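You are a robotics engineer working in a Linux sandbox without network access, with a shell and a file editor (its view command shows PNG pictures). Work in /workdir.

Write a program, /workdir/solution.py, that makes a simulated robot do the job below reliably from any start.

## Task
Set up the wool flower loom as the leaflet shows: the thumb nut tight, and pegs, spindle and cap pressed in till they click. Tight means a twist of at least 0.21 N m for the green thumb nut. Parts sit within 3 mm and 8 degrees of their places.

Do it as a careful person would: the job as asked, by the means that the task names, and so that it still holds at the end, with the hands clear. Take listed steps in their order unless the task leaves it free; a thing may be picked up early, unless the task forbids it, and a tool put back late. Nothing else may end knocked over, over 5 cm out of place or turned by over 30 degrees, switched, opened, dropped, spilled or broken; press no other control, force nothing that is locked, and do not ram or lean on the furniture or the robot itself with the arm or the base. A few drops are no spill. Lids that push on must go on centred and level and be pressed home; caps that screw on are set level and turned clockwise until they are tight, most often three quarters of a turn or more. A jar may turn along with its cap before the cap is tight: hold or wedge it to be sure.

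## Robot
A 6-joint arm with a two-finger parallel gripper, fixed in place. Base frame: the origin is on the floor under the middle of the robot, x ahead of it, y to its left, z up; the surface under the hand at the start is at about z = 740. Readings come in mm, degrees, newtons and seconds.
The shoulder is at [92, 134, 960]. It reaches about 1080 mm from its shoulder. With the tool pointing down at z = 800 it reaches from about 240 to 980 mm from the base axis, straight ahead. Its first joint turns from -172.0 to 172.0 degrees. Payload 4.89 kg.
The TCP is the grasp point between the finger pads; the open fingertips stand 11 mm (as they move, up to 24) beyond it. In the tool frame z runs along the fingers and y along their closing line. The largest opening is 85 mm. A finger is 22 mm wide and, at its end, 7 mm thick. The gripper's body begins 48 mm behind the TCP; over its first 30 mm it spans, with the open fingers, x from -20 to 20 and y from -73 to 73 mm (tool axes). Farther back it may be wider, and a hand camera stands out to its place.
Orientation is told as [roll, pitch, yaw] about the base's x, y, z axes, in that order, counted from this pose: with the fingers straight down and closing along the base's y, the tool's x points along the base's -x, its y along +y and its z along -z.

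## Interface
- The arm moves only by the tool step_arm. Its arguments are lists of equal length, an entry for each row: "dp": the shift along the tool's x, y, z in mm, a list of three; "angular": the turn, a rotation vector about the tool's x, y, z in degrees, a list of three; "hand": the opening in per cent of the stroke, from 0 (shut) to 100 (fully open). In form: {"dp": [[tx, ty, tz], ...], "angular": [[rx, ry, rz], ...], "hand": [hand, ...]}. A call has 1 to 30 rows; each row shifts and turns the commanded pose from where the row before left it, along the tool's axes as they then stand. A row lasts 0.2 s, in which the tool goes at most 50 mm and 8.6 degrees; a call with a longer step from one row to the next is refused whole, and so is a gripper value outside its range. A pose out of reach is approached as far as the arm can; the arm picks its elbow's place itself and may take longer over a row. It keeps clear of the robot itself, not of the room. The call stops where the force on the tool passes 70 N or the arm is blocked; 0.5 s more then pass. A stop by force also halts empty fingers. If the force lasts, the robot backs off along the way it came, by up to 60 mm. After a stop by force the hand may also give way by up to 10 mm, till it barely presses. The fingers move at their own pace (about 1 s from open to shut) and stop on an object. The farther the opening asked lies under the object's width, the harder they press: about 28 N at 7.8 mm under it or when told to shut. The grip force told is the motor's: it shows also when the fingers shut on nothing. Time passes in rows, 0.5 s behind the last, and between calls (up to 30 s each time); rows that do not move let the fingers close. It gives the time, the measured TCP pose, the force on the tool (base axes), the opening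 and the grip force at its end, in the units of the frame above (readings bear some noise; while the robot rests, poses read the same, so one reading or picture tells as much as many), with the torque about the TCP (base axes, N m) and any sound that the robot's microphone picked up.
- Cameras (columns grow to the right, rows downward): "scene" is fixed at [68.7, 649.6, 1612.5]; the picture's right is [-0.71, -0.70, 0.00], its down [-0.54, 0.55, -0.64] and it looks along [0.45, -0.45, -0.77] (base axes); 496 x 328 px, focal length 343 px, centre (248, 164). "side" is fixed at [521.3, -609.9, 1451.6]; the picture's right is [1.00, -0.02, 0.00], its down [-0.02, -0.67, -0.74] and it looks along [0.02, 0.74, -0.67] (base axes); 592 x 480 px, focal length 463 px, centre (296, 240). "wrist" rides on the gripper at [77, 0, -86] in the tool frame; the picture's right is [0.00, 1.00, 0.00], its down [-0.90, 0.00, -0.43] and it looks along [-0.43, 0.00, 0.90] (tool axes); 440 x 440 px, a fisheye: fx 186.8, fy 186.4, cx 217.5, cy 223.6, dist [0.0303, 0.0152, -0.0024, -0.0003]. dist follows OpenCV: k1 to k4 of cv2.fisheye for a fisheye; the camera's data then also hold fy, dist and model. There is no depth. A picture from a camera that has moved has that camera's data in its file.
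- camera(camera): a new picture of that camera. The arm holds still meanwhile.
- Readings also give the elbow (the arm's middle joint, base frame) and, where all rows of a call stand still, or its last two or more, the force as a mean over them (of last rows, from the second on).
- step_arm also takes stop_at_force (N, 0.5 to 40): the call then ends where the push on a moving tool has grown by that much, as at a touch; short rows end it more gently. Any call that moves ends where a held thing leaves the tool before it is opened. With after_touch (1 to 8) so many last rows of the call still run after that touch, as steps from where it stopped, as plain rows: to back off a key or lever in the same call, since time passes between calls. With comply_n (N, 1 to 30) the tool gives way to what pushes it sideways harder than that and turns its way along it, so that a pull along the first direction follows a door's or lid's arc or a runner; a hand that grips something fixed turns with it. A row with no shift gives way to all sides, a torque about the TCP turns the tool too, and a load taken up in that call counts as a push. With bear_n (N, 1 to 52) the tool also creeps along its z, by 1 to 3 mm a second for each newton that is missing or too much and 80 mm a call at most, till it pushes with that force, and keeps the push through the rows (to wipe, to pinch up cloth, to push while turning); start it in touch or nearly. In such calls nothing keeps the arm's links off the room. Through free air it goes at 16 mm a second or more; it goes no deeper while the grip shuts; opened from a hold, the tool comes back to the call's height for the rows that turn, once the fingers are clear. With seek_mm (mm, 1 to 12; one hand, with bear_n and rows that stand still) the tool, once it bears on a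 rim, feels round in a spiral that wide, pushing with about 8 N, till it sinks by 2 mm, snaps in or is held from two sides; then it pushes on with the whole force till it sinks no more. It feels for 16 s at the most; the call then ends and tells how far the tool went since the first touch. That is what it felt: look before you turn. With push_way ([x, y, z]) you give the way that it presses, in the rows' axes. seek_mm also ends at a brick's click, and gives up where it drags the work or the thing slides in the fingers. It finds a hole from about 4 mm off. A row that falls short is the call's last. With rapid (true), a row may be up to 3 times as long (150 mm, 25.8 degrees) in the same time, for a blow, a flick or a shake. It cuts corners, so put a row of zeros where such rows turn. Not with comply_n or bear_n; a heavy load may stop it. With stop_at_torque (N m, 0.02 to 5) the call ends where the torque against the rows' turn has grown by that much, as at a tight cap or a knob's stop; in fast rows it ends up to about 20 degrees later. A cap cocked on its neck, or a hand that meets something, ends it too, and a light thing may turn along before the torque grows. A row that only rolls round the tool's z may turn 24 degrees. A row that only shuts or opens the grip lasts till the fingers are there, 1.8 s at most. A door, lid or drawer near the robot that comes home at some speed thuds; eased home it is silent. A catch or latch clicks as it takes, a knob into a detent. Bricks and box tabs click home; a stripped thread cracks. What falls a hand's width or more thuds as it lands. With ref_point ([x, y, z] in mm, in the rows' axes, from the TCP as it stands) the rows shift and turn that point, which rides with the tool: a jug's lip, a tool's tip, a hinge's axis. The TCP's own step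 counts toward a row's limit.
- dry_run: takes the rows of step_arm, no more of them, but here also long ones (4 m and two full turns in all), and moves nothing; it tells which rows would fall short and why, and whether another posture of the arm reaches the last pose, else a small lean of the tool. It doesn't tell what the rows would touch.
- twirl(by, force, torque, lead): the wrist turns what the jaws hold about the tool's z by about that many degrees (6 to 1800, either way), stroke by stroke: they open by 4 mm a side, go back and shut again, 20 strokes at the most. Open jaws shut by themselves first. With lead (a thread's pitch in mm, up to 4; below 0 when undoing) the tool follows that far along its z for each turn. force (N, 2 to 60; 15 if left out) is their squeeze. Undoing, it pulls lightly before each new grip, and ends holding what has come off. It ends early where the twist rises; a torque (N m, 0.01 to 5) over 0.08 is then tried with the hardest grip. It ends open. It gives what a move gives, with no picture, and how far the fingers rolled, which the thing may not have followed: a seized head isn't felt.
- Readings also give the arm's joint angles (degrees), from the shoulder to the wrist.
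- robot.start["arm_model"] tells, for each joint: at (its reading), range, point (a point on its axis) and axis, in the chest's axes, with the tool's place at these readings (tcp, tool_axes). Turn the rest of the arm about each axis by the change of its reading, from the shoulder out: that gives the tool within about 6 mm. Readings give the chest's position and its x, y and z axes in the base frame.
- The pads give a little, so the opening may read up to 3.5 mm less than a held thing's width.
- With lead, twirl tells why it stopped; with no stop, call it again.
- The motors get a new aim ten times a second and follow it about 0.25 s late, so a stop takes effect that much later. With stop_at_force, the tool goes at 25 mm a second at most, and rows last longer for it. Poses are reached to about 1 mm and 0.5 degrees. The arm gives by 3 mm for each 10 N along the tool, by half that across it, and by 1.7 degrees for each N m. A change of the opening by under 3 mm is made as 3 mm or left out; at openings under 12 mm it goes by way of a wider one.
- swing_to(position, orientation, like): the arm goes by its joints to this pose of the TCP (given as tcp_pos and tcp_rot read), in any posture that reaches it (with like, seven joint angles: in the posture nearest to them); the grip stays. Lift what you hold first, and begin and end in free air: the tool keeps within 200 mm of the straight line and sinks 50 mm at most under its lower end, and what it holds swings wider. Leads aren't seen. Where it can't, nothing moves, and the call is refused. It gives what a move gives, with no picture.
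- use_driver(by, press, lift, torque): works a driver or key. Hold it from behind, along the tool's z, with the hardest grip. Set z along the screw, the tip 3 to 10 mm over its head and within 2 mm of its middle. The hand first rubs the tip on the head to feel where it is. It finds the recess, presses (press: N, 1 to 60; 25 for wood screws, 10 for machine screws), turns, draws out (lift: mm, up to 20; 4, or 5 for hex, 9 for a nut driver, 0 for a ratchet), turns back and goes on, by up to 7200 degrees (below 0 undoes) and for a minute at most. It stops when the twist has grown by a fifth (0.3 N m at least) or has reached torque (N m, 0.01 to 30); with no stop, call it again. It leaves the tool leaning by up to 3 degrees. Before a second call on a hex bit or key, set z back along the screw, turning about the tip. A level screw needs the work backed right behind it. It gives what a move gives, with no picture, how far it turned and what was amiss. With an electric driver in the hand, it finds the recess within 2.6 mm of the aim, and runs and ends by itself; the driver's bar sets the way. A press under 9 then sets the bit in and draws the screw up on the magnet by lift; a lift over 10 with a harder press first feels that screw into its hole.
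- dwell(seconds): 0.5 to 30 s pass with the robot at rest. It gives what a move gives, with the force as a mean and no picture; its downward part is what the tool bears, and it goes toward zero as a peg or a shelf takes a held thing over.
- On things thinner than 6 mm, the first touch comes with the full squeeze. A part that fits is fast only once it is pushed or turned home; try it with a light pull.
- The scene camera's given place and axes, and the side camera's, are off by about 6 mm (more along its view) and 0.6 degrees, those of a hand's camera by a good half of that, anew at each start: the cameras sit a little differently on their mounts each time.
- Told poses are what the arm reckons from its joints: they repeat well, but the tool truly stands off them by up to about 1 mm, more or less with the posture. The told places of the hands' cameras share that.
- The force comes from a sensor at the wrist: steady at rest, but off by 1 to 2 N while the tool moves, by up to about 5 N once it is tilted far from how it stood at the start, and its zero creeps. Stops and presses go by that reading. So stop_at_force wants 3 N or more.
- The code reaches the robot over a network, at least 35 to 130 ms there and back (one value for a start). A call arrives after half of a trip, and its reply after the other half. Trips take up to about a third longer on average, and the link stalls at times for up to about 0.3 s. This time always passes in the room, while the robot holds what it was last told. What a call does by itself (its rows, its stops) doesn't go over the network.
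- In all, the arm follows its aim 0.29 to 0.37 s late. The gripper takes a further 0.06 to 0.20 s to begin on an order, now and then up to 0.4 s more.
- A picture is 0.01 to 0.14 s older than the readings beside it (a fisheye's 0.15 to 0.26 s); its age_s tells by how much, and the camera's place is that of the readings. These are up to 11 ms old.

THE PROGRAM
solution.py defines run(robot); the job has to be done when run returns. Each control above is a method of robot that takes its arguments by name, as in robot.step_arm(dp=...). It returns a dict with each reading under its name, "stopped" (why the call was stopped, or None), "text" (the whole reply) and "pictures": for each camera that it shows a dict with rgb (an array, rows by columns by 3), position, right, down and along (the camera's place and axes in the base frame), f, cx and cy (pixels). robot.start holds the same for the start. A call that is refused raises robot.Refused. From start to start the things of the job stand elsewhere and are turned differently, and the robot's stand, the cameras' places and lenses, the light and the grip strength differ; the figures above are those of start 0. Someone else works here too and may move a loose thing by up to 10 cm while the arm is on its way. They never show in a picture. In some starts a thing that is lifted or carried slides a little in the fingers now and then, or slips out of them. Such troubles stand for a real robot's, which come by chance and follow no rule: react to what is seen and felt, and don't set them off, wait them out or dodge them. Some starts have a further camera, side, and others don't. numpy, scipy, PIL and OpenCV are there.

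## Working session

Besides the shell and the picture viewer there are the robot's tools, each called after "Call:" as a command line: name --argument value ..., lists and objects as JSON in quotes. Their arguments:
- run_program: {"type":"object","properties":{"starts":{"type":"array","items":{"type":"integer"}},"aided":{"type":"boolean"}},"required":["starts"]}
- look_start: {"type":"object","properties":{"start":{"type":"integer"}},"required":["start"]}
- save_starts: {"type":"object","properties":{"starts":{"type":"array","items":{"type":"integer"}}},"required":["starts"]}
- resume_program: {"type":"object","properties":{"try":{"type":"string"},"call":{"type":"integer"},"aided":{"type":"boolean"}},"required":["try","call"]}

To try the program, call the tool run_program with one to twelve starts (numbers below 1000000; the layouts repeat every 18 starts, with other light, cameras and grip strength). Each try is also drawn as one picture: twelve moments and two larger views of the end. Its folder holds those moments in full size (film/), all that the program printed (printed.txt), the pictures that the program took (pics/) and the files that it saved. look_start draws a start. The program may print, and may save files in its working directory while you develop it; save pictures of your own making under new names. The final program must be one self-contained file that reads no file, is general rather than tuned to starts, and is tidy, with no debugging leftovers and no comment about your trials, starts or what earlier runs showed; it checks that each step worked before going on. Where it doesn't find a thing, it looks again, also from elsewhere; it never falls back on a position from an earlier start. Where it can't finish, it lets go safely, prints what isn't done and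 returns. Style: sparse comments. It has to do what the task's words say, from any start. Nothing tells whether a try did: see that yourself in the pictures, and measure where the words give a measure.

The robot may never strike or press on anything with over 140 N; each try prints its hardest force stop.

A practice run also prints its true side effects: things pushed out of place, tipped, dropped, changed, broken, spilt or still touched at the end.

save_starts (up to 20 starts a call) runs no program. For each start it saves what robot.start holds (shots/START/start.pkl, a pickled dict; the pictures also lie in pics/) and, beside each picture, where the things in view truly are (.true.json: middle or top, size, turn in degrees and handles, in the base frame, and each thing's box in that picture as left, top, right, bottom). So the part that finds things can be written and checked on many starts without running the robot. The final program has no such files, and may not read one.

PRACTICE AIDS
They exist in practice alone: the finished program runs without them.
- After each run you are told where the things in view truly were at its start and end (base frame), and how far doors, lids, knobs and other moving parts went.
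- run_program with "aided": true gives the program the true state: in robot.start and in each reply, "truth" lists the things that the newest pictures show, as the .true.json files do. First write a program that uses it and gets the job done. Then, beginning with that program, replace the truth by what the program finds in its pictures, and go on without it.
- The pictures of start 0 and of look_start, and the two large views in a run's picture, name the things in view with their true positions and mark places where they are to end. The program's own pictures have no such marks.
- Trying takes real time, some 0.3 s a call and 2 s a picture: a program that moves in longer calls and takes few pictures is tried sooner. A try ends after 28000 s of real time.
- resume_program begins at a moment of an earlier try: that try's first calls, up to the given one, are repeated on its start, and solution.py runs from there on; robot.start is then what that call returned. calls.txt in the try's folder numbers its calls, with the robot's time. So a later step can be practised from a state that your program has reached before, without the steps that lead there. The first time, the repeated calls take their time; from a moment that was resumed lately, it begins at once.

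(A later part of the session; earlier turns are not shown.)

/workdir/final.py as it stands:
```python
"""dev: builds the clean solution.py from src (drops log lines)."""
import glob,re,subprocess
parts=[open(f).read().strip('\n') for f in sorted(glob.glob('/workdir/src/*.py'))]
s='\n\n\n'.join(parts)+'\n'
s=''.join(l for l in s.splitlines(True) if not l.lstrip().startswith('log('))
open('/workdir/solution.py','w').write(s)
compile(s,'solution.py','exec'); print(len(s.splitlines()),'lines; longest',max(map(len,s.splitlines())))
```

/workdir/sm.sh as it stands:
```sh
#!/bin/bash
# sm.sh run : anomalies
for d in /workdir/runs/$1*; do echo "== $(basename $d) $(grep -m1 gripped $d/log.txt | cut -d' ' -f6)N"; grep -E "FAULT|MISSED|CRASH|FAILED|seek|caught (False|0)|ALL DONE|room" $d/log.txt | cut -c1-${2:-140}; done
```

Call:
run_program --starts '[135,136,137,138,139,140,141,142,143,144,145,146]'

```text
start 135: the program ran to its end; ended at 1269 s after 518 calls; force stops 0; side effects: none; picture: runs/045_start135/film.png
truly, at the start (base frame, mm): white petal disc middle [481.0, 584.0, 755.0], turned 146.0 degrees; orange wool bobbin middle [682.0, 696.0, 770.0], turned -145.0 degrees; blue yarn guide middle [637.0, -10.0, 782.0], turned -90.0 degrees; green thumb nut middle [590.0, 781.0, 748.0], turned -165.0 degrees; orange loom peg middle [599.0, -122.0, 747.0], turned -150.0 degrees; orange loom peg middle [466.0, 224.0, 747.0], turned 66.0 degrees; orange loom peg middle [483.0, 100.0, 747.0], turned -21.0 degrees; orange loom peg middle [514.0, 169.0, 747.0], turned 4.0 degrees; yellow loom peg middle [721.0, 8.0, 747.0], turned -100.0 degrees; yellow loom peg middle [696.0, -69.0, 747.0], turned -28.0 degrees; yellow loom peg middle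 [679.0, 40.0, 747.0], turned -10.0 degrees; yellow loom peg middle [675.0, -126.0, 747.0], turned -140.0 degrees; wooden spindle middle [461.0, -54.0, 750.0], turned -78.0 degrees; red spindle cap middle [515.0, -129.0, 750.0], turned -167.0 degrees; peg block middle [595.0, 32.0, 750.0], turned -90.0 degrees; leaflet middle [896.0, 313.0, 873.0], turned -100.0 degrees
truly, at the end (base frame, mm): white petal disc middle [605.0, 355.0, 777.0], turned -90.0 degrees; orange wool bobbin middle [630.0, 195.0, 797.0], turned -173.0 degrees; blue yarn guide middle [560.0, 245.0, 782.0], turned -90.0 degrees; green thumb nut middle [605.0, 355.0, 800.0], turned 129.0 degrees; orange loom peg middle [605.0, 297.0, 793.0], turned -70.0 degrees; orange loom peg middle [605.0, 413.0, 793.0], turned 85.0 degrees; orange loom peg middle [663.0, 355.0, 793.0], turned -74.0 degrees; orange loom peg middle [547.0, 355.0, 793.0], turned -172.0 degrees; yellow loom peg middle [571.0, 388.0, 785.0], turned 105.0 degrees; yellow loom peg middle [638.0, 388.0, 785.0], turned 71.0 degrees; yellow loom peg middle [638.0, 321.0, 785.0], turned -20.0 degrees; yellow loom peg middle [572.0, 321.0, 785.0], turned -100.0 degrees; wooden spindle middle [630.0, 195.0, 794.0], turned 70.0 degrees; red spindle cap middle [630.0, 195.0, 839.0], turned -136.0 degrees; peg block middle [595.0, 32.0, 750.0], turned -90.0 degrees; leaflet middle [896.0, 313.0, 873.0], turned -100.0 degrees

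start 136: the program ran to its end; ended at 1253 s after 496 calls; force stops 0; side effects: none; picture: runs/045_start136/film.png
truly, at the start (base frame, mm): white petal disc middle [869.0, 472.0, 755.0], turned 160.0 degrees; orange wool bobbin middle [677.0, 468.0, 770.0], turned -134.0 degrees; blue yarn guide middle [779.0, -74.0, 782.0], turned -88.0 degrees; green thumb nut middle [787.0, 735.0, 748.0], turned 137.0 degrees; orange loom peg middle [661.0, -159.0, 747.0], turned -25.0 degrees; orange loom peg middle [608.0, 197.0, 747.0], turned -154.0 degrees; orange loom peg middle [729.0, 62.0, 747.0], turned -100.0 degrees; orange loom peg middle [825.0, 40.0, 747.0], turned 33.0 degrees; yellow loom peg middle [660.0, 4.0, 747.0], turned 144.0 degrees; yellow loom peg middle [642.0, 255.0, 747.0], turned 89.0 degrees; yellow loom peg middle [788.0, -197.0, 747.0], turned -166.0 degrees; yellow loom peg middle [857.0, -53.0, 747.0], turned 99.0 degrees; wooden spindle middle [566.0, 97.0, 750.0], turned -81.0 degrees; red spindle cap middle [750.0, -174.0, 750.0], turned 1.0 degrees; peg block middle [735.0, -33.0, 750.0], turned -88.0 degrees
truly, at the end (base frame, mm): white petal disc middle [755.0, 305.0, 777.0], turned -90.0 degrees; orange wool bobbin middle [779.0, 145.0, 797.0], turned -159.0 degrees; blue yarn guide middle [710.0, 195.0, 782.0], turned -90.0 degrees; green thumb nut middle [755.0, 305.0, 800.0], turned 102.0 degrees; orange loom peg middle [697.0, 305.0, 793.0], turned 161.0 degrees; orange loom peg middle [813.0, 306.0, 793.0], turned -70.0 degrees; orange loom peg middle [755.0, 247.0, 793.0], turned -60.0 degrees; orange loom peg middle [755.0, 363.0, 793.0], turned 107.0 degrees; yellow loom peg middle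 [721.0, 338.0, 785.0], turned 107.0 degrees; yellow loom peg middle [722.0, 272.0, 785.0], turned -105.0 degrees; yellow loom peg middle [788.0, 339.0, 785.0], turned 70.0 degrees; yellow loom peg middle [788.0, 272.0, 785.0], turned -59.0 degrees; wooden spindle middle [780.0, 145.0, 794.0], turned -60.0 degrees; red spindle cap middle [780.0, 145.0, 839.0], turned 23.0 degrees; peg block middle [735.0, -33.0, 750.0], turned -88.0 degrees; leaflet middle [1054.0, 139.0, 873.0], turned -102.0 degrees

start 137: the program ran to its end; ended at 1266 s after 509 calls; force stops 0; side effects: none; picture: runs/045_start137/film.png
truly, at the start (base frame, mm): white petal disc middle [480.0, 514.0, 755.0], turned -29.0 degrees; orange wool bobbin middle [737.0, 763.0, 770.0], turned 80.0 degrees; blue yarn guide middle [687.0, 40.0, 782.0], turned -90.0 degrees; green thumb nut middle [590.0, 670.0, 748.0], turned 121.0 degrees; orange loom peg middle [604.0, 181.0, 747.0], turned -21.0 degrees; orange loom peg middle [669.0, 186.0, 747.0], turned 97.0 degrees; orange loom peg middle [759.0, 223.0, 747.0], turned 2.0 degrees; orange loom peg middle [578.0, -125.0, 747.0], turned 127.0 degrees; yellow loom peg middle [756.0, 113.0, 747.0], turned -52.0 degrees; yellow loom peg middle [664.0, -86.0, 747.0], turned 148.0 degrees; yellow loom peg middle [698.0, -16.0, 747.0], turned -73.0 degrees; yellow loom peg middle [515.0, 334.0, 747.0], turned -96.0 degrees; wooden spindle middle [754.0, 358.0, 750.0], turned -170.0 degrees; red spindle cap middle [833.0, -66.0, 750.0], turned -104.0 degrees; peg block middle [645.0, 82.0, 750.0], turned -90.0 degrees
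truly, at the end (base frame, mm): white petal disc middle [655.0, 405.0, 777.0], turned -90.0 degrees; orange wool bobbin middle [680.0, 245.0, 797.0], turned 54.0 degrees; blue yarn guide middle [610.0, 295.0, 782.0], turned -91.0 degrees; green thumb nut middle [655.0, 405.0, 800.0], turned 83.0 degrees; orange loom peg middle [655.0, 347.0, 793.0], turned -111.0 degrees; orange loom peg middle [597.0, 406.0, 793.0], turned -153.0 degrees; orange loom peg middle [713.0, 405.0, 793.0], turned -54.0 degrees; orange loom peg middle [655.0, 464.0, 793.0], turned 116.0 degrees; yellow loom peg middle [622.0, 372.0, 785.0], turned -134.0 degrees; yellow loom peg middle [622.0, 439.0, 785.0], turned 106.0 degrees; yellow loom peg middle [688.0, 438.0, 785.0], turned 92.0 degrees; yellow loom peg middle [688.0, 372.0, 785.0], turned -22.0 degrees; wooden spindle middle [680.0, 245.0, 794.0], turned 1.0 degrees; red spindle cap middle [680.0, 245.0, 839.0], turned -101.0 degrees; peg block middle [644.0, 79.0, 750.0], turned -89.0 degrees; leaflet middle [955.0, 325.0, 873.0], turned -77.0 degrees

start 138: the program ran to its end; ended at 1301 s after 516 calls; force stops 0; side effects: none; picture: runs/045_start138/film.png
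truly, at the start (base frame, mm): white petal disc middle [475.0, 488.0, 755.0], turned -114.0 degrees; orange wool bobbin middle [611.0, 676.0, 770.0], turned 144.0 degrees; blue yarn guide middle [689.0, -37.0, 782.0], turned -92.0 degrees; green thumb nut middle [680.0, 546.0, 748.0], turned -141.0 degrees; orange loom peg middle [524.0, 39.0, 747.0], turned 86.0 degrees; orange loom peg middle [572.0, -73.0, 747.0], turned 92.0 degrees; orange loom peg middle [551.0, 170.0, 747.0], turned -143.0 degrees; orange loom peg middle [728.0, -5.0, 747.0], turned 173.0 degrees; yellow loom peg middle [507.0, 233.0, 747.0], turned -53.0 degrees; yellow loom peg middle [592.0, -180.0, 747.0], turned -167.0 degrees; yellow loom peg middle [589.0, -253.0, 747.0], turned -165.0 degrees; yellow loom peg middle [721.0, -167.0, 747.0], turned -138.0 degrees; wooden spindle middle [640.0, -145.0, 750.0], turned -127.0 degrees; red spindle cap middle [663.0, -242.0, 750.0], turned 75.0 degrees; peg block middle [648.0, 6.0, 750.0], turned -92.0 degrees
truly, at the end (base frame, mm): white petal disc middle [655.0, 305.0, 777.0], turned -90.0 degrees; orange wool bobbin middle [680.0, 144.0, 797.0], turned 109.0 degrees; blue yarn guide middle [610.0, 195.0, 782.0], turned -90.0 degrees; green thumb nut middle [655.0, 305.0, 800.0], turned -165.0 degrees; orange loom peg middle [655.0, 247.0, 793.0], turned -62.0 degrees; orange loom peg middle [598.0, 306.0, 793.0], turned 169.0 degrees; orange loom peg middle [713.0, 305.0, 793.0], turned -48.0 degrees; orange loom peg middle [656.0, 363.0, 793.0], turned 68.0 degrees; yellow loom peg middle [622.0, 272.0, 785.0], turned -39.0 degrees; yellow loom peg middle [689.0, 338.0, 785.0], turned 43.0 degrees; yellow loom peg middle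 [622.0, 339.0, 785.0], turned 57.0 degrees; yellow loom peg middle [688.0, 272.0, 785.0], turned -18.0 degrees; wooden spindle middle [680.0, 145.0, 794.0], turned 1.0 degrees; red spindle cap middle [680.0, 145.0, 839.0], turned 108.0 degrees; peg block middle [648.0, 6.0, 750.0], turned -92.0 degrees; leaflet middle [971.0, 175.0, 873.0], turned -85.0 degrees

start 139: the program ran to its end; ended at 1147 s after 464 calls; force stops 0; side effects: none; picture: runs/045_start139/film.png
truly, at the start (base frame, mm): white petal disc middle [558.0, 399.0, 755.0], turned 116.0 degrees; orange wool bobbin middle [713.0, 299.0, 770.0], turned -136.0 degrees; blue yarn guide middle [637.0, -160.0, 782.0], turned -90.0 degrees; green thumb nut middle [802.0, 593.0, 748.0], turned 166.0 degrees; orange loom peg middle [742.0, -141.0, 747.0], turned 77.0 degrees; orange loom peg middle [480.0, 204.0, 747.0], turned 145.0 degrees; orange loom peg middle [556.0, -16.0, 747.0], turned -100.0 degrees; orange loom peg middle [747.0, -66.0, 747.0], turned -4.0 degrees; yellow loom peg middle [528.0, -281.0, 747.0], turned -28.0 degrees; yellow loom peg middle [509.0, 134.0, 747.0], turned -124.0 degrees; yellow loom peg middle [470.0, 88.0, 747.0], turned 160.0 degrees; yellow loom peg middle [477.0, -135.0, 747.0], turned -71.0 degrees; wooden spindle middle [749.0, 76.0, 750.0], turned 4.0 degrees; red spindle cap middle [630.0, -276.0, 750.0], turned -1.0 degrees
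truly, at the end (base frame, mm): white petal disc middle [605.0, 205.0, 777.0], turned -90.0 degrees; orange wool bobbin middle [630.0, 45.0, 797.0], turned -155.0 degrees; blue yarn guide middle [560.0, 95.0, 782.0], turned -90.0 degrees; green thumb nut middle [605.0, 205.0, 800.0], turned 140.0 degrees; orange loom peg middle [605.0, 263.0, 793.0], turned 58.0 degrees; orange loom peg middle [663.0, 206.0, 793.0], turned 26.0 degrees; orange loom peg middle [606.0, 147.0, 793.0], turned -73.0 degrees; orange loom peg middle [547.0, 205.0, 793.0], turned 173.0 degrees; yellow loom peg middle [572.0, 172.0, 785.0], turned -104.0 degrees; yellow loom peg middle [638.0, 239.0, 785.0], turned 10.0 degrees; yellow loom peg middle [639.0, 172.0, 785.0], turned -83.0 degrees; yellow loom peg middle [572.0, 238.0, 785.0], turned 82.0 degrees; wooden spindle middle [630.0, 45.0, 794.0], turned 25.0 degrees; red spindle cap middle [630.0, 45.0, 839.0], turned 27.0 degrees; peg block middle [595.0, -118.0, 750.0], turned -90.0 degrees; leaflet middle [932.0, 109.0, 873.0], turned -102.0 degrees

start 140: the program ran to its end; ended at 1191 s after 470 calls; force stops 0; side effects: none; picture: runs/045_start140/film.png
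truly, at the start (base frame, mm): white petal disc middle [439.0, 475.0, 755.0], turned -151.0 degrees; orange wool bobbin middle [666.0, 684.0, 770.0], turned 89.0 degrees; blue yarn guide middle [724.0, 23.0, 782.0], turned -81.0 degrees; green thumb nut middle [657.0, 754.0, 748.0], turned -25.0 degrees; orange loom peg middle [776.0, 346.0, 747.0], turned 55.0 degrees; orange loom peg middle [678.0, -172.0, 747.0], turned 172.0 degrees; orange loom peg middle [512.0, -38.0, 747.0], turned 175.0 degrees; orange loom peg middle [530.0, 44.0, 747.0], turned -150.0 degrees; yellow loom peg middle [772.0, 261.0, 747.0], turned 49.0 degrees; yellow loom peg middle [754.0, 63.0, 747.0], turned 69.0 degrees; yellow loom peg middle [685.0, -93.0, 747.0], turned 14.0 degrees; yellow loom peg middle [589.0, 101.0, 747.0], turned -32.0 degrees; wooden spindle middle [518.0, 272.0, 750.0], turned -121.0 degrees; red spindle cap middle [789.0, -138.0, 750.0], turned 152.0 degrees; peg block middle [676.0, 58.0, 750.0], turned -81.0 degrees; leaflet middle [951.0, 209.0, 873.0], turned -81.0 degrees
truly, at the end (base frame, mm): white petal disc middle [655.0, 355.0, 777.0], turned -90.0 degrees; orange wool bobbin middle [680.0, 195.0, 797.0], turned 59.0 degrees; blue yarn guide middle [610.0, 245.0, 782.0], turned -90.0 degrees; green thumb nut middle [655.0, 355.0, 800.0], turned -106.0 degrees; orange loom peg middle [597.0, 356.0, 793.0], turned 172.0 degrees; orange loom peg middle [713.0, 355.0, 793.0], turned -51.0 degrees; orange loom peg middle [656.0, 413.0, 793.0], turned 82.0 degrees; orange loom peg middle [655.0, 297.0, 793.0], turned -59.0 degrees; yellow loom peg middle [688.0, 322.0, 785.0], turned -33.0 degrees; yellow loom peg middle [622.0, 389.0, 785.0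], turned 103.0 degrees; yellow loom peg middle [689.0, 388.0, 785.0], turned 78.0 degrees; yellow loom peg middle [622.0, 322.0, 785.0], turned -77.0 degrees; wooden spindle middle [680.0, 195.0, 794.0], turned 48.0 degrees; red spindle cap middle [680.0, 195.0, 839.0], turned 178.0 degrees; peg block middle [676.0, 58.0, 750.0], turned -81.0 degrees; leaflet middle [951.0, 209.0, 873.0], turned -81.0 degrees

start 141: the program ran to its end; ended at 1376 s after 546 calls; force stops 0; side effects: none; picture: runs/045_start141/film.png
truly, at the start (base frame, mm): white petal disc middle [665.0, 481.0, 755.0], turned 38.0 degrees; orange wool bobbin middle [563.0, 721.0, 770.0], turned 127.0 degrees; blue yarn guide middle [637.0, -60.0, 782.0], turned -90.0 degrees; green thumb nut middle [451.0, 299.0, 748.0], turned -102.0 degrees; orange loom peg middle [668.0, -5.0, 747.0], turned -96.0 degrees; orange loom peg middle [670.0, -150.0, 747.0], turned 54.0 degrees; orange loom peg middle [702.0, -48.0, 747.0], turned -52.0 degrees; orange loom peg middle [707.0, -90.0, 747.0], turned -2.0 degrees; yellow loom peg middle [477.0, -111.0, 747.0], turned -46.0 degrees; yellow loom peg middle [631.0, -118.0, 747.0], turned 42.0 degrees; yellow loom peg middle [731.0, 91.0, 747.0], turned 46.0 degrees; yellow loom peg middle [559.0, 87.0, 747.0], turned -93.0 degrees; wooden spindle middle [718.0, 32.0, 750.0], turned -144.0 degrees; red spindle cap middle [611.0, -179.0, 750.0], turned 177.0 degrees; peg block middle [595.0, -18.0, 750.0], turned -90.0 degrees; leaflet middle [887.0, 224.0, 873.0], turned -89.0 degrees
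truly, at the end (base frame, mm): white petal disc middle [605.0, 305.0, 777.0], turned -90.0 degrees; orange wool bobbin middle [630.0, 145.0, 797.0], turned 88.0 degrees; blue yarn guide middle [560.0, 195.0, 782.0], turned -90.0 degrees; green thumb nut middle [605.0, 305.0, 800.0], turned -130.0 degrees; orange loom peg middle [605.0, 247.0, 793.0], turned -79.0 degrees; orange loom peg middle [663.0, 306.0, 793.0], turned -179.0 degrees; orange loom peg middle [547.0, 305.0, 793.0], turned 147.0 degrees; orange loom peg middle [605.0, 363.0, 793.0], turned 60.0 degrees; yellow loom peg middle [571.0, 338.0, 785.0], turned 79.0 degrees; yellow loom peg middle [638.0, 272.0, 785.0], turned 9.0 degrees; yellow loom peg middle [638.0, 339.0, 785.0], turned 24.0 degrees; yellow loom peg middle [572.0, 272.0, 785.0], turned -44.0 degrees; wooden spindle middle [630.0, 145.0, 794.0], turned 120.0 degrees; red spindle cap middle [630.0, 145.0, 839.0], turned -155.0 degrees; peg block middle [595.0, -18.0, 750.0], turned -90.0 degrees; leaflet middle [887.0, 224.0, 873.0], turned -89.0 degrees

start 142: the program ran to its end; ended at 1183 s after 472 calls; force stops 0; side effects: none; picture: runs/045_start142/film.png
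truly, at the start (base frame, mm): white petal disc middle [701.0, 616.0, 755.0], turned 164.0 degrees; orange wool bobbin middle [558.0, 626.0, 770.0], turned -159.0 degrees; blue yarn guide middle [682.0, 31.0, 782.0], turned -82.0 degrees; green thumb nut middle [552.0, 479.0, 748.0], turned -131.0 degrees; orange loom peg middle [558.0, -32.0, 747.0], turned 139.0 degrees; orange loom peg middle [539.0, 223.0, 747.0], turned 33.0 degrees; orange loom peg middle [673.0, -48.0, 747.0], turned -148.0 degrees; orange loom peg middle [556.0, 41.0, 747.0], turned -174.0 degrees; yellow loom peg middle [763.0, 436.0, 747.0], turned 152.0 degrees; yellow loom peg middle [564.0, 198.0, 747.0], turned -151.0 degrees; yellow loom peg middle [677.0, -104.0, 747.0], turned 61.0 degrees; yellow loom peg middle [785.0, 258.0, 747.0], turned 86.0 degrees; wooden spindle middle [765.0, 379.0, 750.0], turned -165.0 degrees; red spindle cap middle [742.0, 120.0, 750.0], turned 158.0 degrees; peg block middle [635.0, 67.0, 750.0], turned -82.0 degrees
truly, at the end (base frame, mm): white petal disc middle [655.0, 405.0, 777.0], turned -90.0 degrees; orange wool bobbin middle [680.0, 246.0, 797.0], turned 173.0 degrees; blue yarn guide middle [610.0, 295.0, 782.0], turned -90.0 degrees; green thumb nut middle [655.0, 405.0, 800.0], turned -132.0 degrees; orange loom peg middle [713.0, 405.0, 793.0], turned -19.0 degrees; orange loom peg middle [597.0, 406.0, 793.0], turned 142.0 degrees; orange loom peg middle [655.0, 347.0, 793.0], turned -119.0 degrees; orange loom peg middle [655.0, 464.0, 793.0], turned 96.0 degrees; yellow loom peg middle [688.0, 372.0, 785.0], turned -1.0 degrees; yellow loom peg middle [622.0, 372.0, 785.0], turned -99.0 degrees; yellow loom peg middle [622.0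, 439.0, 785.0], turned 85.0 degrees; yellow loom peg middle [688.0, 438.0, 785.0], turned 104.0 degrees; wooden spindle middle [680.0, 245.0, 794.0], turned 39.0 degrees; red spindle cap middle [680.0, 245.0, 839.0], turned 149.0 degrees; peg block middle [635.0, 67.0, 750.0], turned -82.0 degrees; leaflet middle [949.0, 286.0, 873.0], turned -94.0 degrees

start 143: the program ran to its end; ended at 1178 s after 449 calls; force stops 0; side effects: none; picture: runs/045_start143/film.png
truly, at the start (base frame, mm): white petal disc middle [540.0, 477.0, 755.0], turned -145.0 degrees; orange wool bobbin middle [716.0, 742.0, 770.0], turned 11.0 degrees; blue yarn guide middle [737.0, -10.0, 782.0], turned -90.0 degrees; green thumb nut middle [691.0, 490.0, 748.0], turned 170.0 degrees; orange loom peg middle [739.0, 133.0, 747.0], turned 10.0 degrees; orange loom peg middle [708.0, -188.0, 747.0], turned 89.0 degrees; orange loom peg middle [601.0, 232.0, 747.0], turned 178.0 degrees; orange loom peg middle [575.0, -32.0, 747.0], turned -121.0 degrees; yellow loom peg middle [811.0, 23.0, 747.0], turned -88.0 degrees; yellow loom peg middle [771.0, -35.0, 747.0], turned 37.0 degrees; yellow loom peg middle [579.0, 149.0, 747.0], turned -87.0 degrees; yellow loom peg middle [804.0, 131.0, 747.0], turned -97.0 degrees; wooden spindle middle [601.0, -109.0, 750.0], turned 88.0 degrees; red spindle cap middle [827.0, -167.0, 750.0], turned -95.0 degrees; peg block middle [695.0, 32.0, 750.0], turned -90.0 degrees
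truly, at the end (base frame, mm): white petal disc middle [705.0, 355.0, 777.0], turned -90.0 degrees; orange wool bobbin middle [730.0, 195.0, 797.0], turned -20.0 degrees; blue yarn guide middle [660.0, 245.0, 782.0], turned -90.0 degrees; green thumb nut middle [705.0, 355.0, 800.0], turned 141.0 degrees; orange loom peg middle [763.0, 355.0, 793.0], turned -55.0 degrees; orange loom peg middle [705.0, 297.0, 793.0], turned -63.0 degrees; orange loom peg middle [705.0, 413.0, 793.0], turned 92.0 degrees; orange loom peg middle [647.0, 356.0, 793.0], turned 170.0 degrees; yellow loom peg middle [672.0, 322.0, 785.0], turned -83.0 degrees; yellow loom peg middle [672.0, 389.0, 785.0], turned 79.0 degrees; yellow loom peg middle [738.0, 389.0, 785.0], turned 85.0 degrees; yellow loom peg middle [738.0, 322.0, 785.0], turned -68.0 degrees; wooden spindle middle [730.0, 195.0, 794.0], turned 83.0 degrees; red spindle cap middle [730.0, 195.0, 839.0], turned -68.0 degrees; peg block middle [695.0, 32.0, 750.0], turned -90.0 degrees; leaflet middle [959.0, 258.0, 873.0], turned -92.0 degrees

start 144: the program ran to its end; ended at 1174 s after 476 calls; force stops 0; side effects: none; picture: runs/045_start144/film.png
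truly, at the start (base frame, mm): white petal disc middle [456.0, 354.0, 755.0], turned 20.0 degrees; orange wool bobbin middle [471.0, 615.0, 770.0], turned 29.0 degrees; blue yarn guide middle [637.0, -110.0, 782.0], turned -90.0 degrees; green thumb nut middle [655.0, 496.0, 748.0], turned -70.0 degrees; orange loom peg middle [465.0, 19.0, 747.0], turned 75.0 degrees; orange loom peg middle [506.0, 92.0, 747.0], turned -101.0 degrees; orange loom peg middle [637.0, -232.0, 747.0], turned -141.0 degrees; orange loom peg middle [524.0, 38.0, 747.0], turned -132.0 degrees; yellow loom peg middle [712.0, 110.0, 747.0], turned 47.0 degrees; yellow loom peg middle [558.0, 38.0, 747.0], turned -130.0 degrees; yellow loom peg middle [688.0, -160.0, 747.0], turned -36.0 degrees; yellow loom peg middle [560.0, -265.0, 747.0], turned -167.0 degrees; wooden spindle middle [524.0, -204.0, 750.0], turned -121.0 degrees; red spindle cap middle [715.0, 4.0, 750.0], turned -5.0 degrees; peg block middle [595.0, -68.0, 750.0], turned -90.0 degrees
truly, at the end (base frame, mm): white petal disc middle [605.0, 255.0, 777.0], turned -90.0 degrees; orange wool bobbin middle [630.0, 95.0, 797.0], turned -15.0 degrees; blue yarn guide middle [560.0, 145.0, 782.0], turned -90.0 degrees; green thumb nut middle [605.0, 255.0, 800.0], turned -103.0 degrees; orange loom peg middle [547.0, 255.0, 793.0], turned -71.0 degrees; orange loom peg middle [605.0, 313.0, 793.0], turned 98.0 degrees; orange loom peg middle [663.0, 255.0, 793.0], turned 40.0 degrees; orange loom peg middle [605.0, 197.0, 793.0], turned 163.0 degrees; yellow loom peg middle [638.0, 289.0, 785.0], turned 32.0 degrees; yellow loom peg middle [639.0, 222.0, 785.0], turned 12.0 degrees; yellow loom peg middle [572.0,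 222.0, 785.0], turned -110.0 degrees; yellow loom peg middle [572.0, 288.0, 785.0], turned 106.0 degrees; wooden spindle middle [630.0, 95.0, 794.0], turned 19.0 degrees; red spindle cap middle [630.0, 95.0, 839.0], turned 3.0 degrees; peg block middle [595.0, -68.0, 750.0], turned -90.0 degrees; leaflet middle [915.0, 312.0, 873.0], turned -78.0 degrees

start 145: the program ran to its end; ended at 1238 s after 498 calls; force stops 0; side effects: none; picture: runs/045_start145/film.png
truly, at the start (base frame, mm): white petal disc middle [423.0, 600.0, 755.0], turned -15.0 degrees; orange wool bobbin middle [620.0, 825.0, 770.0], turned -70.0 degrees; blue yarn guide middle [622.0, 25.0, 782.0], turned -93.0 degrees; green thumb nut middle [801.0, 700.0, 748.0], turned -24.0 degrees; orange loom peg middle [600.0, -69.0, 747.0], turned 128.0 degrees; orange loom peg middle [747.0, 159.0, 747.0], turned 161.0 degrees; orange loom peg middle [752.0, 369.0, 747.0], turned 171.0 degrees; orange loom peg middle [745.0, 204.0, 747.0], turned -29.0 degrees; yellow loom peg middle [497.0, -17.0, 747.0], turned -53.0 degrees; yellow loom peg middle [530.0, 170.0, 747.0], turned 70.0 degrees; yellow loom peg middle [550.0, 315.0, 747.0], turned -130.0 degrees; yellow loom peg middle [535.0, 207.0, 747.0], turned -61.0 degrees; wooden spindle middle [589.0, -169.0, 750.0], turned -98.0 degrees; red spindle cap middle [775.0, 37.0, 750.0], turned -3.0 degrees
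truly, at the end (base frame, mm): white petal disc middle [655.0, 405.0, 777.0], turned -90.0 degrees; orange wool bobbin middle [680.0, 245.0, 797.0], turned -103.0 degrees; blue yarn guide middle [610.0, 295.0, 782.0], turned -90.0 degrees; green thumb nut middle [655.0, 405.0, 800.0], turned -66.0 degrees; orange loom peg middle [655.0, 347.0, 793.0], turned -78.0 degrees; orange loom peg middle [655.0, 464.0, 793.0], turned 94.0 degrees; orange loom peg middle [713.0, 405.0, 793.0], turned -51.0 degrees; orange loom peg middle [597.0, 405.0, 793.0], turned 171.0 degrees; yellow loom peg middle [622.0, 372.0, 785.0], turned -98.0 degrees; yellow loom peg middle [622.0, 439.0, 785.0], turned 109.0 degrees; yellow loom peg middle [688.0, 372.0, 785.0], turned -48.0 degrees; yellow loom peg middle [688.0, 439.0, 785.0], turned 135.0 degrees; wooden spindle middle [680.0, 245.0, 794.0], turned 60.0 degrees; red spindle cap middle [680.0, 245.0, 839.0], turned -6.0 degrees; peg block middle [582.0, 69.0, 750.0], turned -93.0 degrees; leaflet middle [960.0, 394.0, 873.0], turned -93.0 degrees

start 146: the program ran to its end; ended at 1192 s after 480 calls; force stops 0; side effects: none; picture: runs/045_start146/film.png
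truly, at the start (base frame, mm): white petal disc middle [641.0, 531.0, 755.0], turned -150.0 degrees; orange wool bobbin middle [821.0, 504.0, 770.0], turned -94.0 degrees; blue yarn guide middle [737.0, -10.0, 782.0], turned -90.0 degrees; green thumb nut middle [528.0, 399.0, 748.0], turned 163.0 degrees; orange loom peg middle [879.0, -22.0, 747.0], turned -47.0 degrees; orange loom peg middle [575.0, 270.0, 747.0], turned -153.0 degrees; orange loom peg middle [624.0, 134.0, 747.0], turned -125.0 degrees; orange loom peg middle [581.0, -98.0, 747.0], turned -127.0 degrees; yellow loom peg middle [774.0, 30.0, 747.0], turned -17.0 degrees; yellow loom peg middle [581.0, 181.0, 747.0], turned -152.0 degrees; yellow loom peg middle [559.0, 121.0, 747.0], turned -151.0 degrees; yellow loom peg middle [783.0, 69.0, 747.0], turned 99.0 degrees; wooden spindle middle [845.0, -56.0, 750.0], turned -45.0 degrees; red spindle cap middle [809.0, -135.0, 750.0], turned 42.0 degrees
truly, at the end (base frame, mm): white petal disc middle [705.0, 355.0, 777.0], turned -89.0 degrees; orange wool bobbin middle [730.0, 195.0, 797.0], turned -111.0 degrees; blue yarn guide middle [660.0, 245.0, 782.0], turned -90.0 degrees; green thumb nut middle [705.0, 355.0, 800.0], turned 128.0 degrees; orange loom peg middle [704.0, 413.0, 793.0], turned 112.0 degrees; orange loom peg middle [763.0, 356.0, 793.0], turned -67.0 degrees; orange loom peg middle [705.0, 297.0, 793.0], turned -55.0 degrees; orange loom peg middle [647.0, 355.0, 793.0], turned 147.0 degrees; yellow loom peg middle [738.0, 389.0, 785.0], turned 108.0 degrees; yellow loom peg middle [672.0, 321.0, 785.0], turned -82.0 degrees; yellow loom peg middle [671.0, 388.0, 785.0], turned 124.0 degrees; yellow loom peg middle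 [738.0, 322.0, 785.0], turned -62.0 degrees; wooden spindle middle [730.0, 195.0, 794.0], turned 75.0 degrees; red spindle cap middle [730.0, 195.0, 839.0], turned 66.0 degrees; peg block middle [695.0, 32.0, 750.0], turned -90.0 degrees; leaflet middle [1026.0, 269.0, 873.0], turned -107.0 degrees
```

```bash
cd /workdir && ./sm.sh 045 110 | grep -v -E "sweep room|swept room|neighbour room"; for d in runs/045*; do echo $d; tail -n 2 $d/printed.txt; done
```

```text
== 045_start135 43.7N
[41] FAULT the arm was stopped on its way: stopped in row 7: the held thing left the tool; the commanded pose 
[71] FAULT the arm was stopped on its way: stopped in row 16: the held thing left the tool; the commanded pose
[518] ALL DONE cpu 32.68
== 045_start136 31.0N
[496] ALL DONE cpu 29.1
== 045_start137 21.8N
[40] FAULT the disc was lost in lifting 
[436] seek [-0.2, 0.6, 10.53] [0.3, -0.9, -8.3] stopped in row 3: it sank and bears agai 
[509] ALL DONE cpu 35.89
== 045_start138 42.8N
[226] FAULT the arm was stopped on its way: stopped in row 8: the held thing left the tool; the commanded pose
[516] ALL DONE cpu 35.5
== 045_start139 43.6N
[391] seek [-0.21, 0.36, 9.35] [0.1, 0.4, -8.4] stopped in row 3: it sank and bears agai 
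[464] ALL DONE cpu 27.13
== 045_start140 23.9N
[470] ALL DONE cpu 32.64
== 045_start141 44.5N
[133] FAULT the arm was stopped on its way: stopped in row 8: the held thing left the tool; the commanded pose
[472] seek [0.25, 0.17, 10.22] [-0.1, -0.9, -8.0] stopped in row 3: it sank and bears agai 
[546] ALL DONE cpu 37.4
== 045_start142 29.1N
[472] ALL DONE cpu 28.91
== 045_start143 43.0N
[440] seek [-0.15, 1.62, 13.89] [-0.9, -1.1, -13.9] stopped in row 3: it sank and bears agai 
[449] ALL DONE cpu 29.52
== 045_start144 20.5N
[234] MISSED the orange has been moved
[476] ALL DONE cpu 31.37
== 045_start145 39.5N
[64] seek [0.77, 0.83, 8.36] [-0.9, -0.4, -5.0] stopped in row 3: it sank and bears agai 
[498] ALL DONE cpu 30.47
== 045_start146 35.9N
[480] ALL DONE cpu 27.8
runs/045_start135
runs/045_start136
runs/045_start137
runs/045_start138
runs/045_start139
runs/045_start140
runs/045_start141
runs/045_start142
runs/045_start143
runs/045_start144
runs/045_start145
runs/045_start146
```

```bash
cd /workdir && cp solution.py v/debug_045.py && python3 final.py && wc -l solution.py && sed -n 1,420p solution.py
```

```text
1933 lines; longest 147
1933 solution.py
"""Sets up the wool flower loom: disc, nut, yellow pegs, orange pegs, spindle, bobbin, cap, guide."""
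from functools import lru_cache, partial
from itertools import product

import cv2
import numpy as np
from scipy import ndimage
from scipy.optimize import least_squares
from scipy.spatial.transform import Rotation

UP = np.array([0.0, 0.0, 1.0])


class Failed(Exception):
    """A step could not be done."""


class Missed(Failed):
    """A part was not where the hand went for it."""


def unit(v):
    v = np.asarray(v, float)
    return v / np.linalg.norm(v, axis=-1, keepdims=True)


def turn(axis, degrees):
    return Rotation.from_rotvec(unit(axis) * np.radians(degrees)).as_matrix()


def heading(degrees):
    return np.array([np.cos(np.radians(degrees)), np.sin(np.radians(degrees)), 0.0])


def bearing(v):
    return float(np.degrees(np.arctan2(v[1], v[0])))


def wrap(degrees, period=360.0):
    return (degrees + period / 2) % period - period / 2


def at_height(p, z):
    return np.array([p[0], p[1], z], float)


def apart(p, q):
    return float(np.hypot(p[0] - q[0], p[1] - q[1]))


def tool_axes(yaw, lean=0.0):
    """Tool axes as columns. The camera is on the side opposite to yaw; lean > 0 lowers that side."""
    return turn(UP, yaw) @ turn([0, 1, 0], -lean) @ np.diag([-1.0, 1.0, -1.0])


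def angle_between(R, Q):
    return float(np.degrees(Rotation.from_matrix(R.T @ Q).magnitude()))


# Shapes are lists of convex pieces, each an array of points. Lengths are in mm.

def peg_profile(length):
    return [(0, 2.5), (1, 3.5), (11, 3.5), (11, 6), (length - 9, 6), (length - 6, 8), (length - 3, 8), (length, 5)]


# Round parts: (distance from the lower end, radius).
PROFILE = {
    'yellow': peg_profile(41),
    'orange': peg_profile(57),
    'spindle': [(0, 3), (1, 4), (11.5, 4), (11.5, 13), (17.5, 13), (17.5, 5), (86, 5), (88, 3.5)],
    'nut': [(0, 14.6), (14.5, 14.6), (16, 13.3)],
    'cap': [(0, 13), (10, 13), (14, 12), (17, 9.3), (19, 5.7), (20, 1.5)],
    'bobbin': [(0, 24), (5, 24), (5, 22), (55, 22), (55, 24), (60, 24)],
    'disc': [(0, 68), (14, 68), (14, 17), (30, 17)],
}
PEGS = ('yellow', 'orange')
# A lying part: the slope of its axis in degrees, and the height of the axis at the lower end.
LYING = {'yellow': (4.76, 5.07), 'orange': (2.86, 5.44), 'spindle': (-6.66, 14.94)}
BASE_SIZE = (160, 290, 22)
BLOCK_SIZE = (126, 170, 20)
# Places on the boards; y runs along the long side.
BOLT, GUIDE_HOLE, SPINDLE_HOLE = (0, 55), (-45, -55), (25, -105)
BOLT_HEIGHT = 46
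INDEX_RADIUS, INDEX_ANGLE = 30, -67.5
BLOCK_HOLES = [(x, y) for x in (-42, 0) for y in (-63, -21, 21, 63)] + [(42, 42)]
DISC_THICK, GUIDE_LENGTH, GUIDE_IN_BLOCK = 14, 69, 8
# The disc's peg holes: colour, radius and angle from the index hole.
RINGS = [('orange', 58, a - 22.5) if a % 90 == 0 else ('yellow', 47, a - 22.5) for a in range(0, 360, 45)]
LEAFLET_WIDTH, LEAFLET_DEPTH, LEAFLET_HEIGHT = 420, 195, 265


def circle(middle, axis, radius, count=24):
    u = unit(np.cross(axis, UP if abs(axis[2]) < 0.9 else [1, 0, 0]))
    t = np.linspace(0, 2 * np.pi, count, endpoint=False)[:, None]
    return middle + radius * (np.cos(t) * u + np.sin(t) * np.cross(axis, u))


def turned(kind, foot, axis=UP):
    rim = circle(np.zeros(3), axis, 1.0, 32)
    rims = [(s, foot + s * axis + r * rim) for s, r in PROFILE[kind]]
    return [np.vstack([a, b]) for (s, a), (t, b) in zip(rims, rims[1:]) if t > s]


def box(x, y, z):
    return np.array([[i, j, k] for i in x for j in y for k in z], float)


def on_board(pose, xy, z=0.0):
    """A point given in the frame pose = (x, y, z, yaw)."""
    return np.asarray(pose[:3], float) + turn(UP, pose[3]) @ [xy[0], xy[1], z]


def spot_of_holes(base):
    return on_board(base, np.mean([GUIDE_HOLE, SPINDLE_HOLE], 0))


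def board(pose, size):
    """A board whose top has its middle at pose."""
    corners = box((-size[0] / 2, size[0] / 2), (-size[1] / 2, size[1] / 2), (-size[2], 0))
    return [corners @ turn(UP, pose[3]).T + pose[:3]]


def guide_shape(foot, axis, across):
    """The yarn guide; across is the direction through its eye."""
    frame = np.array([across, np.cross(axis, across), axis])
    t = np.radians(np.arange(0, 361, 30))
    eye = [[[x, r * np.cos(a), 56 + r * np.sin(a)] for x in (-5, 5) for r in (6.5, 13.2) for a in pair]
           for pair in zip(t, t[1:])]
    return [np.array(p) @ frame + foot for p in [box((-5, 5), (-5, 5), (0, 46))] + eye]


class Part:
    """A part's lower end and axis; across points to the disc's index hole, or through the guide's eye."""

    def __init__(self, kind, foot, axis=UP, across=(1.0, 0.0, 0.0)):
        self.kind = kind
        self.foot, self.axis, self.across = (np.array(v, float) for v in (foot, axis, across))
        self.length = GUIDE_LENGTH if kind == 'guide' else PROFILE[kind][-1][0]

    def at(self, along):
        return self.foot + along * self.axis

    def shape(self):
        if self.kind == 'guide':
            return guide_shape(self.foot, self.axis, self.across)
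        return turned(self.kind, self.foot, self.axis)

    def surface(self):
        """Points all over the part."""
        if self.kind == 'guide':
            return np.vstack([skin(piece, 2) for piece in self.shape()])
        along, radius = np.array(PROFILE[self.kind], float).T
        between = np.arange(0.5, self.length, 1.5)
        rims = zip(np.append(along, between), np.append(radius, np.interp(between, along, radius)))
        return np.vstack([circle(self.at(s), self.axis, r) for s, r in rims])

    def moved(self, shift, rotation=np.eye(3), about=0.0):
        """Shifted, and turned about a point on its axis."""
        axis = rotation @ self.axis
        return Part(self.kind, self.at(about) + shift - about * axis, axis, rotation @ self.across)

    def flipped(self):
        return Part(self.kind, self.at(self.length), -self.axis, self.across)

    def slope(self):
        return float(np.degrees(np.arcsin(np.clip(self.axis[2], -1, 1))))

    def in_tool(self, pose):
        return Part(self.kind, pose.local(self.foot), self.axis @ pose.R, self.across @ pose.R)

    def in_room(self, pose):
        return Part(self.kind, pose.world(self.foot), pose.R @ self.axis, pose.R @ self.across)

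    def ring(self, radius, angle):
        """A place on the disc's face."""
        return self.at(DISC_THICK) + radius * turn(self.axis, angle) @ self.across


def lying(kind, x, y, yaw, floor):
    """A part that lies on a level surface with its middle at x, y and points its head along yaw."""
    slope, height = LYING[kind]
    axis = heading(yaw) * np.cos(np.radians(slope)) + UP * np.sin(np.radians(slope))
    foot = at_height([x, y] - axis[:2] * PROFILE[kind][-1][0] / 2, floor + height)
    return Part(kind, foot, axis, heading(yaw + 90))


def tip_reach(opening):
    """How far the fingertips stand beyond the TCP."""
    return float(np.interp(opening, [0, 14, 24, 34, 51, 64, 75, 85], [23.9, 24.2, 23.8, 22.9, 20.8, 17.7, 14.5, 10.8]))


def finger_pieces(opening):
    tip, y = tip_reach(opening), opening / 2
    return [box((-w, w), (side * a, side * b), z) for side in (1, -1)
            for w, a, b, z in ((11, y, y + 7, (tip - 38, tip)), (7.5, y + 7, y + 13.5, (tip - 38, tip - 6)))]


def body_pieces(opening):
    tip, y = tip_reach(opening), opening / 2
    pieces = []
    for side in (1, -1):
        for w, low, high in ((19.5, (y, y + 14, tip - 38), (5, 20, -80)),
                             (14, (y + 12, y + 29, tip - 42), (45, 62 + opening / 8, -64 - opening / 4))):
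            pieces.append(np.array([[x, side * v, z] for x in (-w, w) for k in (0, 1)
                                    for v, z in ((high[k], high[2]), (low[k], low[2]))]))
    return pieces + [box((-20, 20), (-42, 42), (-100, -49))]


WRIST_PIECES = [box((-39, 39), (-39, 39), (-285, -100)), box((63, 99), (-17, 17), (-119, -83)),
                box((39, 63), (-10, 10), (-130, -106)), box((-58, -39), (-22, 22), (-123, -85))]
CAMERA = np.array([77.0, 0.0, -86.0])


def skin(piece, spacing):
    """Points on the faces of an eight-cornered piece."""
    c = piece.reshape(2, 2, 2, 3)
    steps = [np.linspace(0, 1, int(np.linalg.norm(np.diff(c, axis=i), axis=-1).max() / spacing) + 2) for i in range(3)]
    grid = np.stack(np.meshgrid(*steps, indexing='ij'), -1).reshape(-1, 3)
    grid = grid[((grid == 0) | (grid == 1)).any(1)]
    u, v, w = (np.stack([1 - g, g], 1) for g in grid.T)
    return np.einsum('ni,nj,nk,ijkd->nd', u, v, w, c)


# Colours as (log R/G, log G/B), counted from the colour of the table.
COLOURS = {'table': (0, 0), 'wood': (0.38, 0.1), 'grey': (0.2, -0.18), 'orange': (0.82, 0.55), 'yellow': (0.35, 1.0),
           'red': (1.2, -0.12), 'green': (-0.5, 0.48), 'blue': (-0.22, -0.76)}
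COLOUR_OF = {'yellow': 'yellow', 'orange': 'orange', 'spindle': 'wood', 'nut': 'green', 'cap': 'red', 'guide': 'blue'}


def blur(image, sigma):
    return cv2.GaussianBlur(image, (0, 0), sigma)


def disk(radius):
    r = int(np.ceil(radius))
    return (np.hypot(*np.mgrid[-r:r + 1, -r:r + 1]) <= radius + 1e-6).astype(np.uint8)


def grow(image, radius):
    return cv2.dilate(np.asarray(image, np.float32), disk(radius))


class View:
    """A picture of the fisheye on the wrist; mount corrects the camera's told place."""

    def __init__(self, picture, mount, tool, opening, table_colour=None):
        self.picture, self.tool, self.opening = picture, tool, opening
        self.focal = np.array([picture['f'], picture['fy']], float)
        self.middle = np.array([picture['cx'], picture['cy']], float)
        self.place(mount)
        self.rgb = np.asarray(picture['rgb'], np.float32)
        logs = np.log(blur(self.rgb, 0.6) + 6)
        self.light = self.rgb.mean(2)
        self.chroma = np.dstack([logs[..., 0] - logs[..., 1], logs[..., 1] - logs[..., 2]])
        self.clear = self.unhidden()
        self.table_colour = self.find_table_colour() if table_colour is None else table_colour
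        self.shares = {}

    def place(self, mount):
        axes = np.array([self.picture[k] for k in ('right', 'down', 'along')], float)
        self.eye = np.asarray(self.picture['position'], float) + mount[:3] @ axes
        self.axes = Rotation.from_rotvec(np.radians(mount[3:6])).as_matrix() @ axes

    def project(self, points):
        q = (np.asarray(points, float) - self.eye) @ self.axes.T
        r = np.hypot(q[..., 0], q[..., 1]) + 1e-9
        t = np.minimum(np.arctan2(r, q[..., 2]), 1.6)
        k, s = self.picture['dist'], t * t
        scale = t * (1 + s * (k[0] + s * (k[1] + s * (k[2] + s * k[3])))) / r
        return self.middle + self.focal * q[..., :2] * scale[..., None]

    def cover(self, pieces):
        """1 on the pixels that show eight-cornered pieces."""
        mask = np.zeros(self.light.shape, np.uint8)
        for piece in pieces:
            cv2.fillConvexPoly(mask, cv2.convexHull(np.round(self.project(skin(piece, 15))).astype(np.int32)), 1)
        return mask

    def unhidden(self):
        """1 where the picture shows the room, 0 on the hand and outside the lens's circle."""
        hand = self.cover(map(self.tool.world, finger_pieces(self.opening) + body_pieces(self.opening) + WRIST_PIECES[:1]))
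        rows, cols = np.indices(hand.shape)
        inside = np.hypot(cols - self.middle[0], rows - self.middle[1]) < 0.46 * hand.shape[0]
        return (inside & (grow(hand, 3) == 0)).astype(np.float32)

    def find_table_colour(self):
        a, b = self.chroma[..., 0], self.chroma[..., 1]
        lit = (self.clear > 0) & (self.light > 30)
        green = lit & (b - a > 0.5 * (np.percentile((b - a)[lit], 80) + 0.1))
        if green.sum() < 2000:
            raise Failed('the table is not in view')
        return np.median(self.chroma[green], 0)

    def share(self, colour):
        """How surely each pixel has this colour, from 0 to 1."""
        if colour not in self.shares:
            own, c = np.array(COLOURS[colour]), self.chroma - self.table_colour
            ways = [(np.array(other), own - other) for name, other in COLOURS.items() if name != colour]
            lead = np.min([(c - other) @ way / (way @ way) for other, way in ways], 0)
            self.shares[colour] = np.clip(0.5 + 1.8 * (lead - 0.5), 0, 1).astype(np.float32)
        return self.shares[colour]


class Patch:
    """A flat grid in space onto which a view is mapped; with no normal it faces the camera."""

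    def __init__(self, view, middle, half, step, normal=UP):
        self.view, self.step = view, step
        middle = np.asarray(middle, float)
        self.normal = unit(view.eye - middle) if normal is None else normal
        u = unit(np.cross(view.axes[0] if normal is None else heading(90), self.normal))
        self.axes = np.array([u, np.cross(self.normal, u)])
        count = np.round(np.broadcast_to(half, 2) / step).astype(int)
        self.origin = middle - step * count @ self.axes
        self.shape = tuple(2 * count + 1)
        self.points = self.point(np.moveaxis(np.indices(self.shape), 0, -1))
        self.pixels = view.project(self.points).astype(np.float32)
        self.clear = self.take(view.clear)

    def point(self, cell):
        return self.origin + self.step * np.asarray(cell, float) @ self.axes

    def take(self, image):
        return cv2.remap(image, self.pixels[..., 0], self.pixels[..., 1], cv2.INTER_LINEAR)

    def share(self, colour):
        return self.take(self.view.share(colour))

    def draw(self, pieces, fine=1):
        """The outline of a shape as the view's camera sees it."""
        canvas = np.zeros((self.shape[0] * fine, self.shape[1] * fine), np.uint8)
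        eye = self.view.eye
        depth = (eye - self.origin) @ self.normal
        for piece in pieces:
            d = piece - eye
            q = eye + d * (depth / np.maximum(-d @ self.normal, 0.05 * depth))[:, None]
            cells = ((q - self.origin) @ self.axes.T / self.step + 0.5) * fine - 0.5
            hull = cv2.convexHull(np.round(cells[:, ::-1] * 16).astype(np.int32))
            cv2.fillConvexPoly(canvas, hull, 255, cv2.LINE_8, 4)
        return cv2.resize(canvas, self.shape[::-1], interpolation=cv2.INTER_AREA).astype(np.float32) / 255


class Wool:
    """Stands in for a patch: against the boards it draws of a bobbin only the wool that is in sight."""

    def __init__(self, patch, boards):
        self.patch, self.boards = patch, patch.draw(boards)

    def draw(self, pieces, fine=1):
        flange = min(pieces[::2], key=lambda piece: np.linalg.norm(piece.mean(0) - self.patch.view.eye))
        wool = self.patch.draw(pieces[1:2], fine) * (1 - 0.99 * self.patch.draw([flange], fine))
        return self.boards * wool + (1 - self.boards) * self.patch.draw(pieces, fine)


def match_map(outline, seen, weight, rim=3):
    """For each shift of an outline: how well it is filled with the colour, less how much lies round it."""
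    band = grow(outline, rim + 1) - grow(outline, 1)
    rows, cols = np.nonzero(band + outline)
    middle = np.array(outline.shape) // 2
    r, c = np.abs(rows - middle[0]).max(), np.abs(cols - middle[1]).max()
    cut = np.s_[middle[0] - r:middle[0] + r + 1, middle[1] - c:middle[1] + c + 1]

    def mean(image, kernel):
        return cv2.filter2D(image, -1, kernel[cut] / kernel.sum(), borderType=cv2.BORDER_CONSTANT)

    return mean(weight * (2 * seen - 1), outline) - 0.6 * mean(weight * seen, band)


def best_match(patch, shape, yaws, seen, weight, allowed=True):
    """Best (score, x, y, yaw) for shape(x, y, yaw) on a level patch."""
    middle = patch.point(np.array(patch.shape) // 2)
    best = (-1.0, middle[0], middle[1], 0.0)
    for yaw in yaws:
        score = match_map(patch.draw(shape(middle[0], middle[1], yaw), 2), seen, weight)
        score = np.where(allowed, score, -1)
        cell = np.unravel_index(np.argmax(score), score.shape)
        best = max(best, (float(score[cell]), *patch.point(cell)[:2], float(yaw)))
    return best


def fit_outline(sights, shape, start, steps, stiffness=0.02):
    """Fits shape(*x) to sights = [(patch, seen, weight)]. Returns x and the share of the outline that agrees."""
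    x, steps = np.array(start, float), np.asarray(steps, float)
    for sigma, rounds in ((3.0, 3), (1.3, 4)):
        def misfit(values):
            pieces = shape(*values)
            return np.concatenate([blur(w * (p.draw(pieces, 3) - seen), sigma).ravel() for p, seen, w in sights])

        for _ in range(rounds):
            J = np.array([(misfit(x + d) - misfit(x - d)) / 2 for d in np.diag(steps)], float)
            pull = stiffness * (x - start) / steps
            change = np.clip(np.linalg.solve(J @ J.T + stiffness * np.eye(len(x)), -J @ misfit(x) - pull), -4, 4)
            x += change * steps
            if np.abs(change).max() < 0.08:
                break
    drawn = [(p.draw(shape(*x), 3), seen, w) for p, seen, w in sights]
    return x, sum((d * w * (seen > 0.5)).sum() for d, seen, w in drawn) / (sum((d * w).sum() for d, _, w in drawn) + 20)


def overlap(sights, pieces):
    drawn = [(patch.draw(pieces, 2), seen, weight) for patch, seen, weight in sights]
    return sum((w * np.minimum(d, s)).sum() for d, s, w in drawn) / (sum((w * np.maximum(d, s)).sum() for d, s, w in drawn) + 1)


def fit_pose(sights, kind, middle, ground):
    """The pose, any way up, in which a part near middle fills its outlines best and rests on the ground; and how well."""
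    length = Part(kind, middle).length
    heights = np.linspace(-0.99, 0.99, 130)
    axes = [z * UP + np.sqrt(1 - z * z) * heading(137.5 * i) for i, z in enumerate(heights)]
    guesses = []
    for axis, roll in product(axes, (0, 45, 90, 135) if kind == 'guide' else (0,)):
        part = Part(kind, middle - length / 2 * axis, axis, turn(axis, roll) @ unit(np.cross(axis, UP)))
        maps = [match_map(patch.draw(part.shape()), seen, weight) for patch, seen, weight in sights]
        guesses.append((sum(m[len(m) // 2 - 9:len(m) // 2 + 10, len(m) // 2 - 9:len(m) // 2 + 10].max() for m in maps), part))
    starts = []
    for _, part in sorted(guesses, key=lambda guess: -guess[0]):
        if len(starts) < 5 and all(part.axis @ other.axis < 0.8 for other in starts):
            starts.append(part)
    fits = []
    for start in starts + [starts[0].flipped()]:
```

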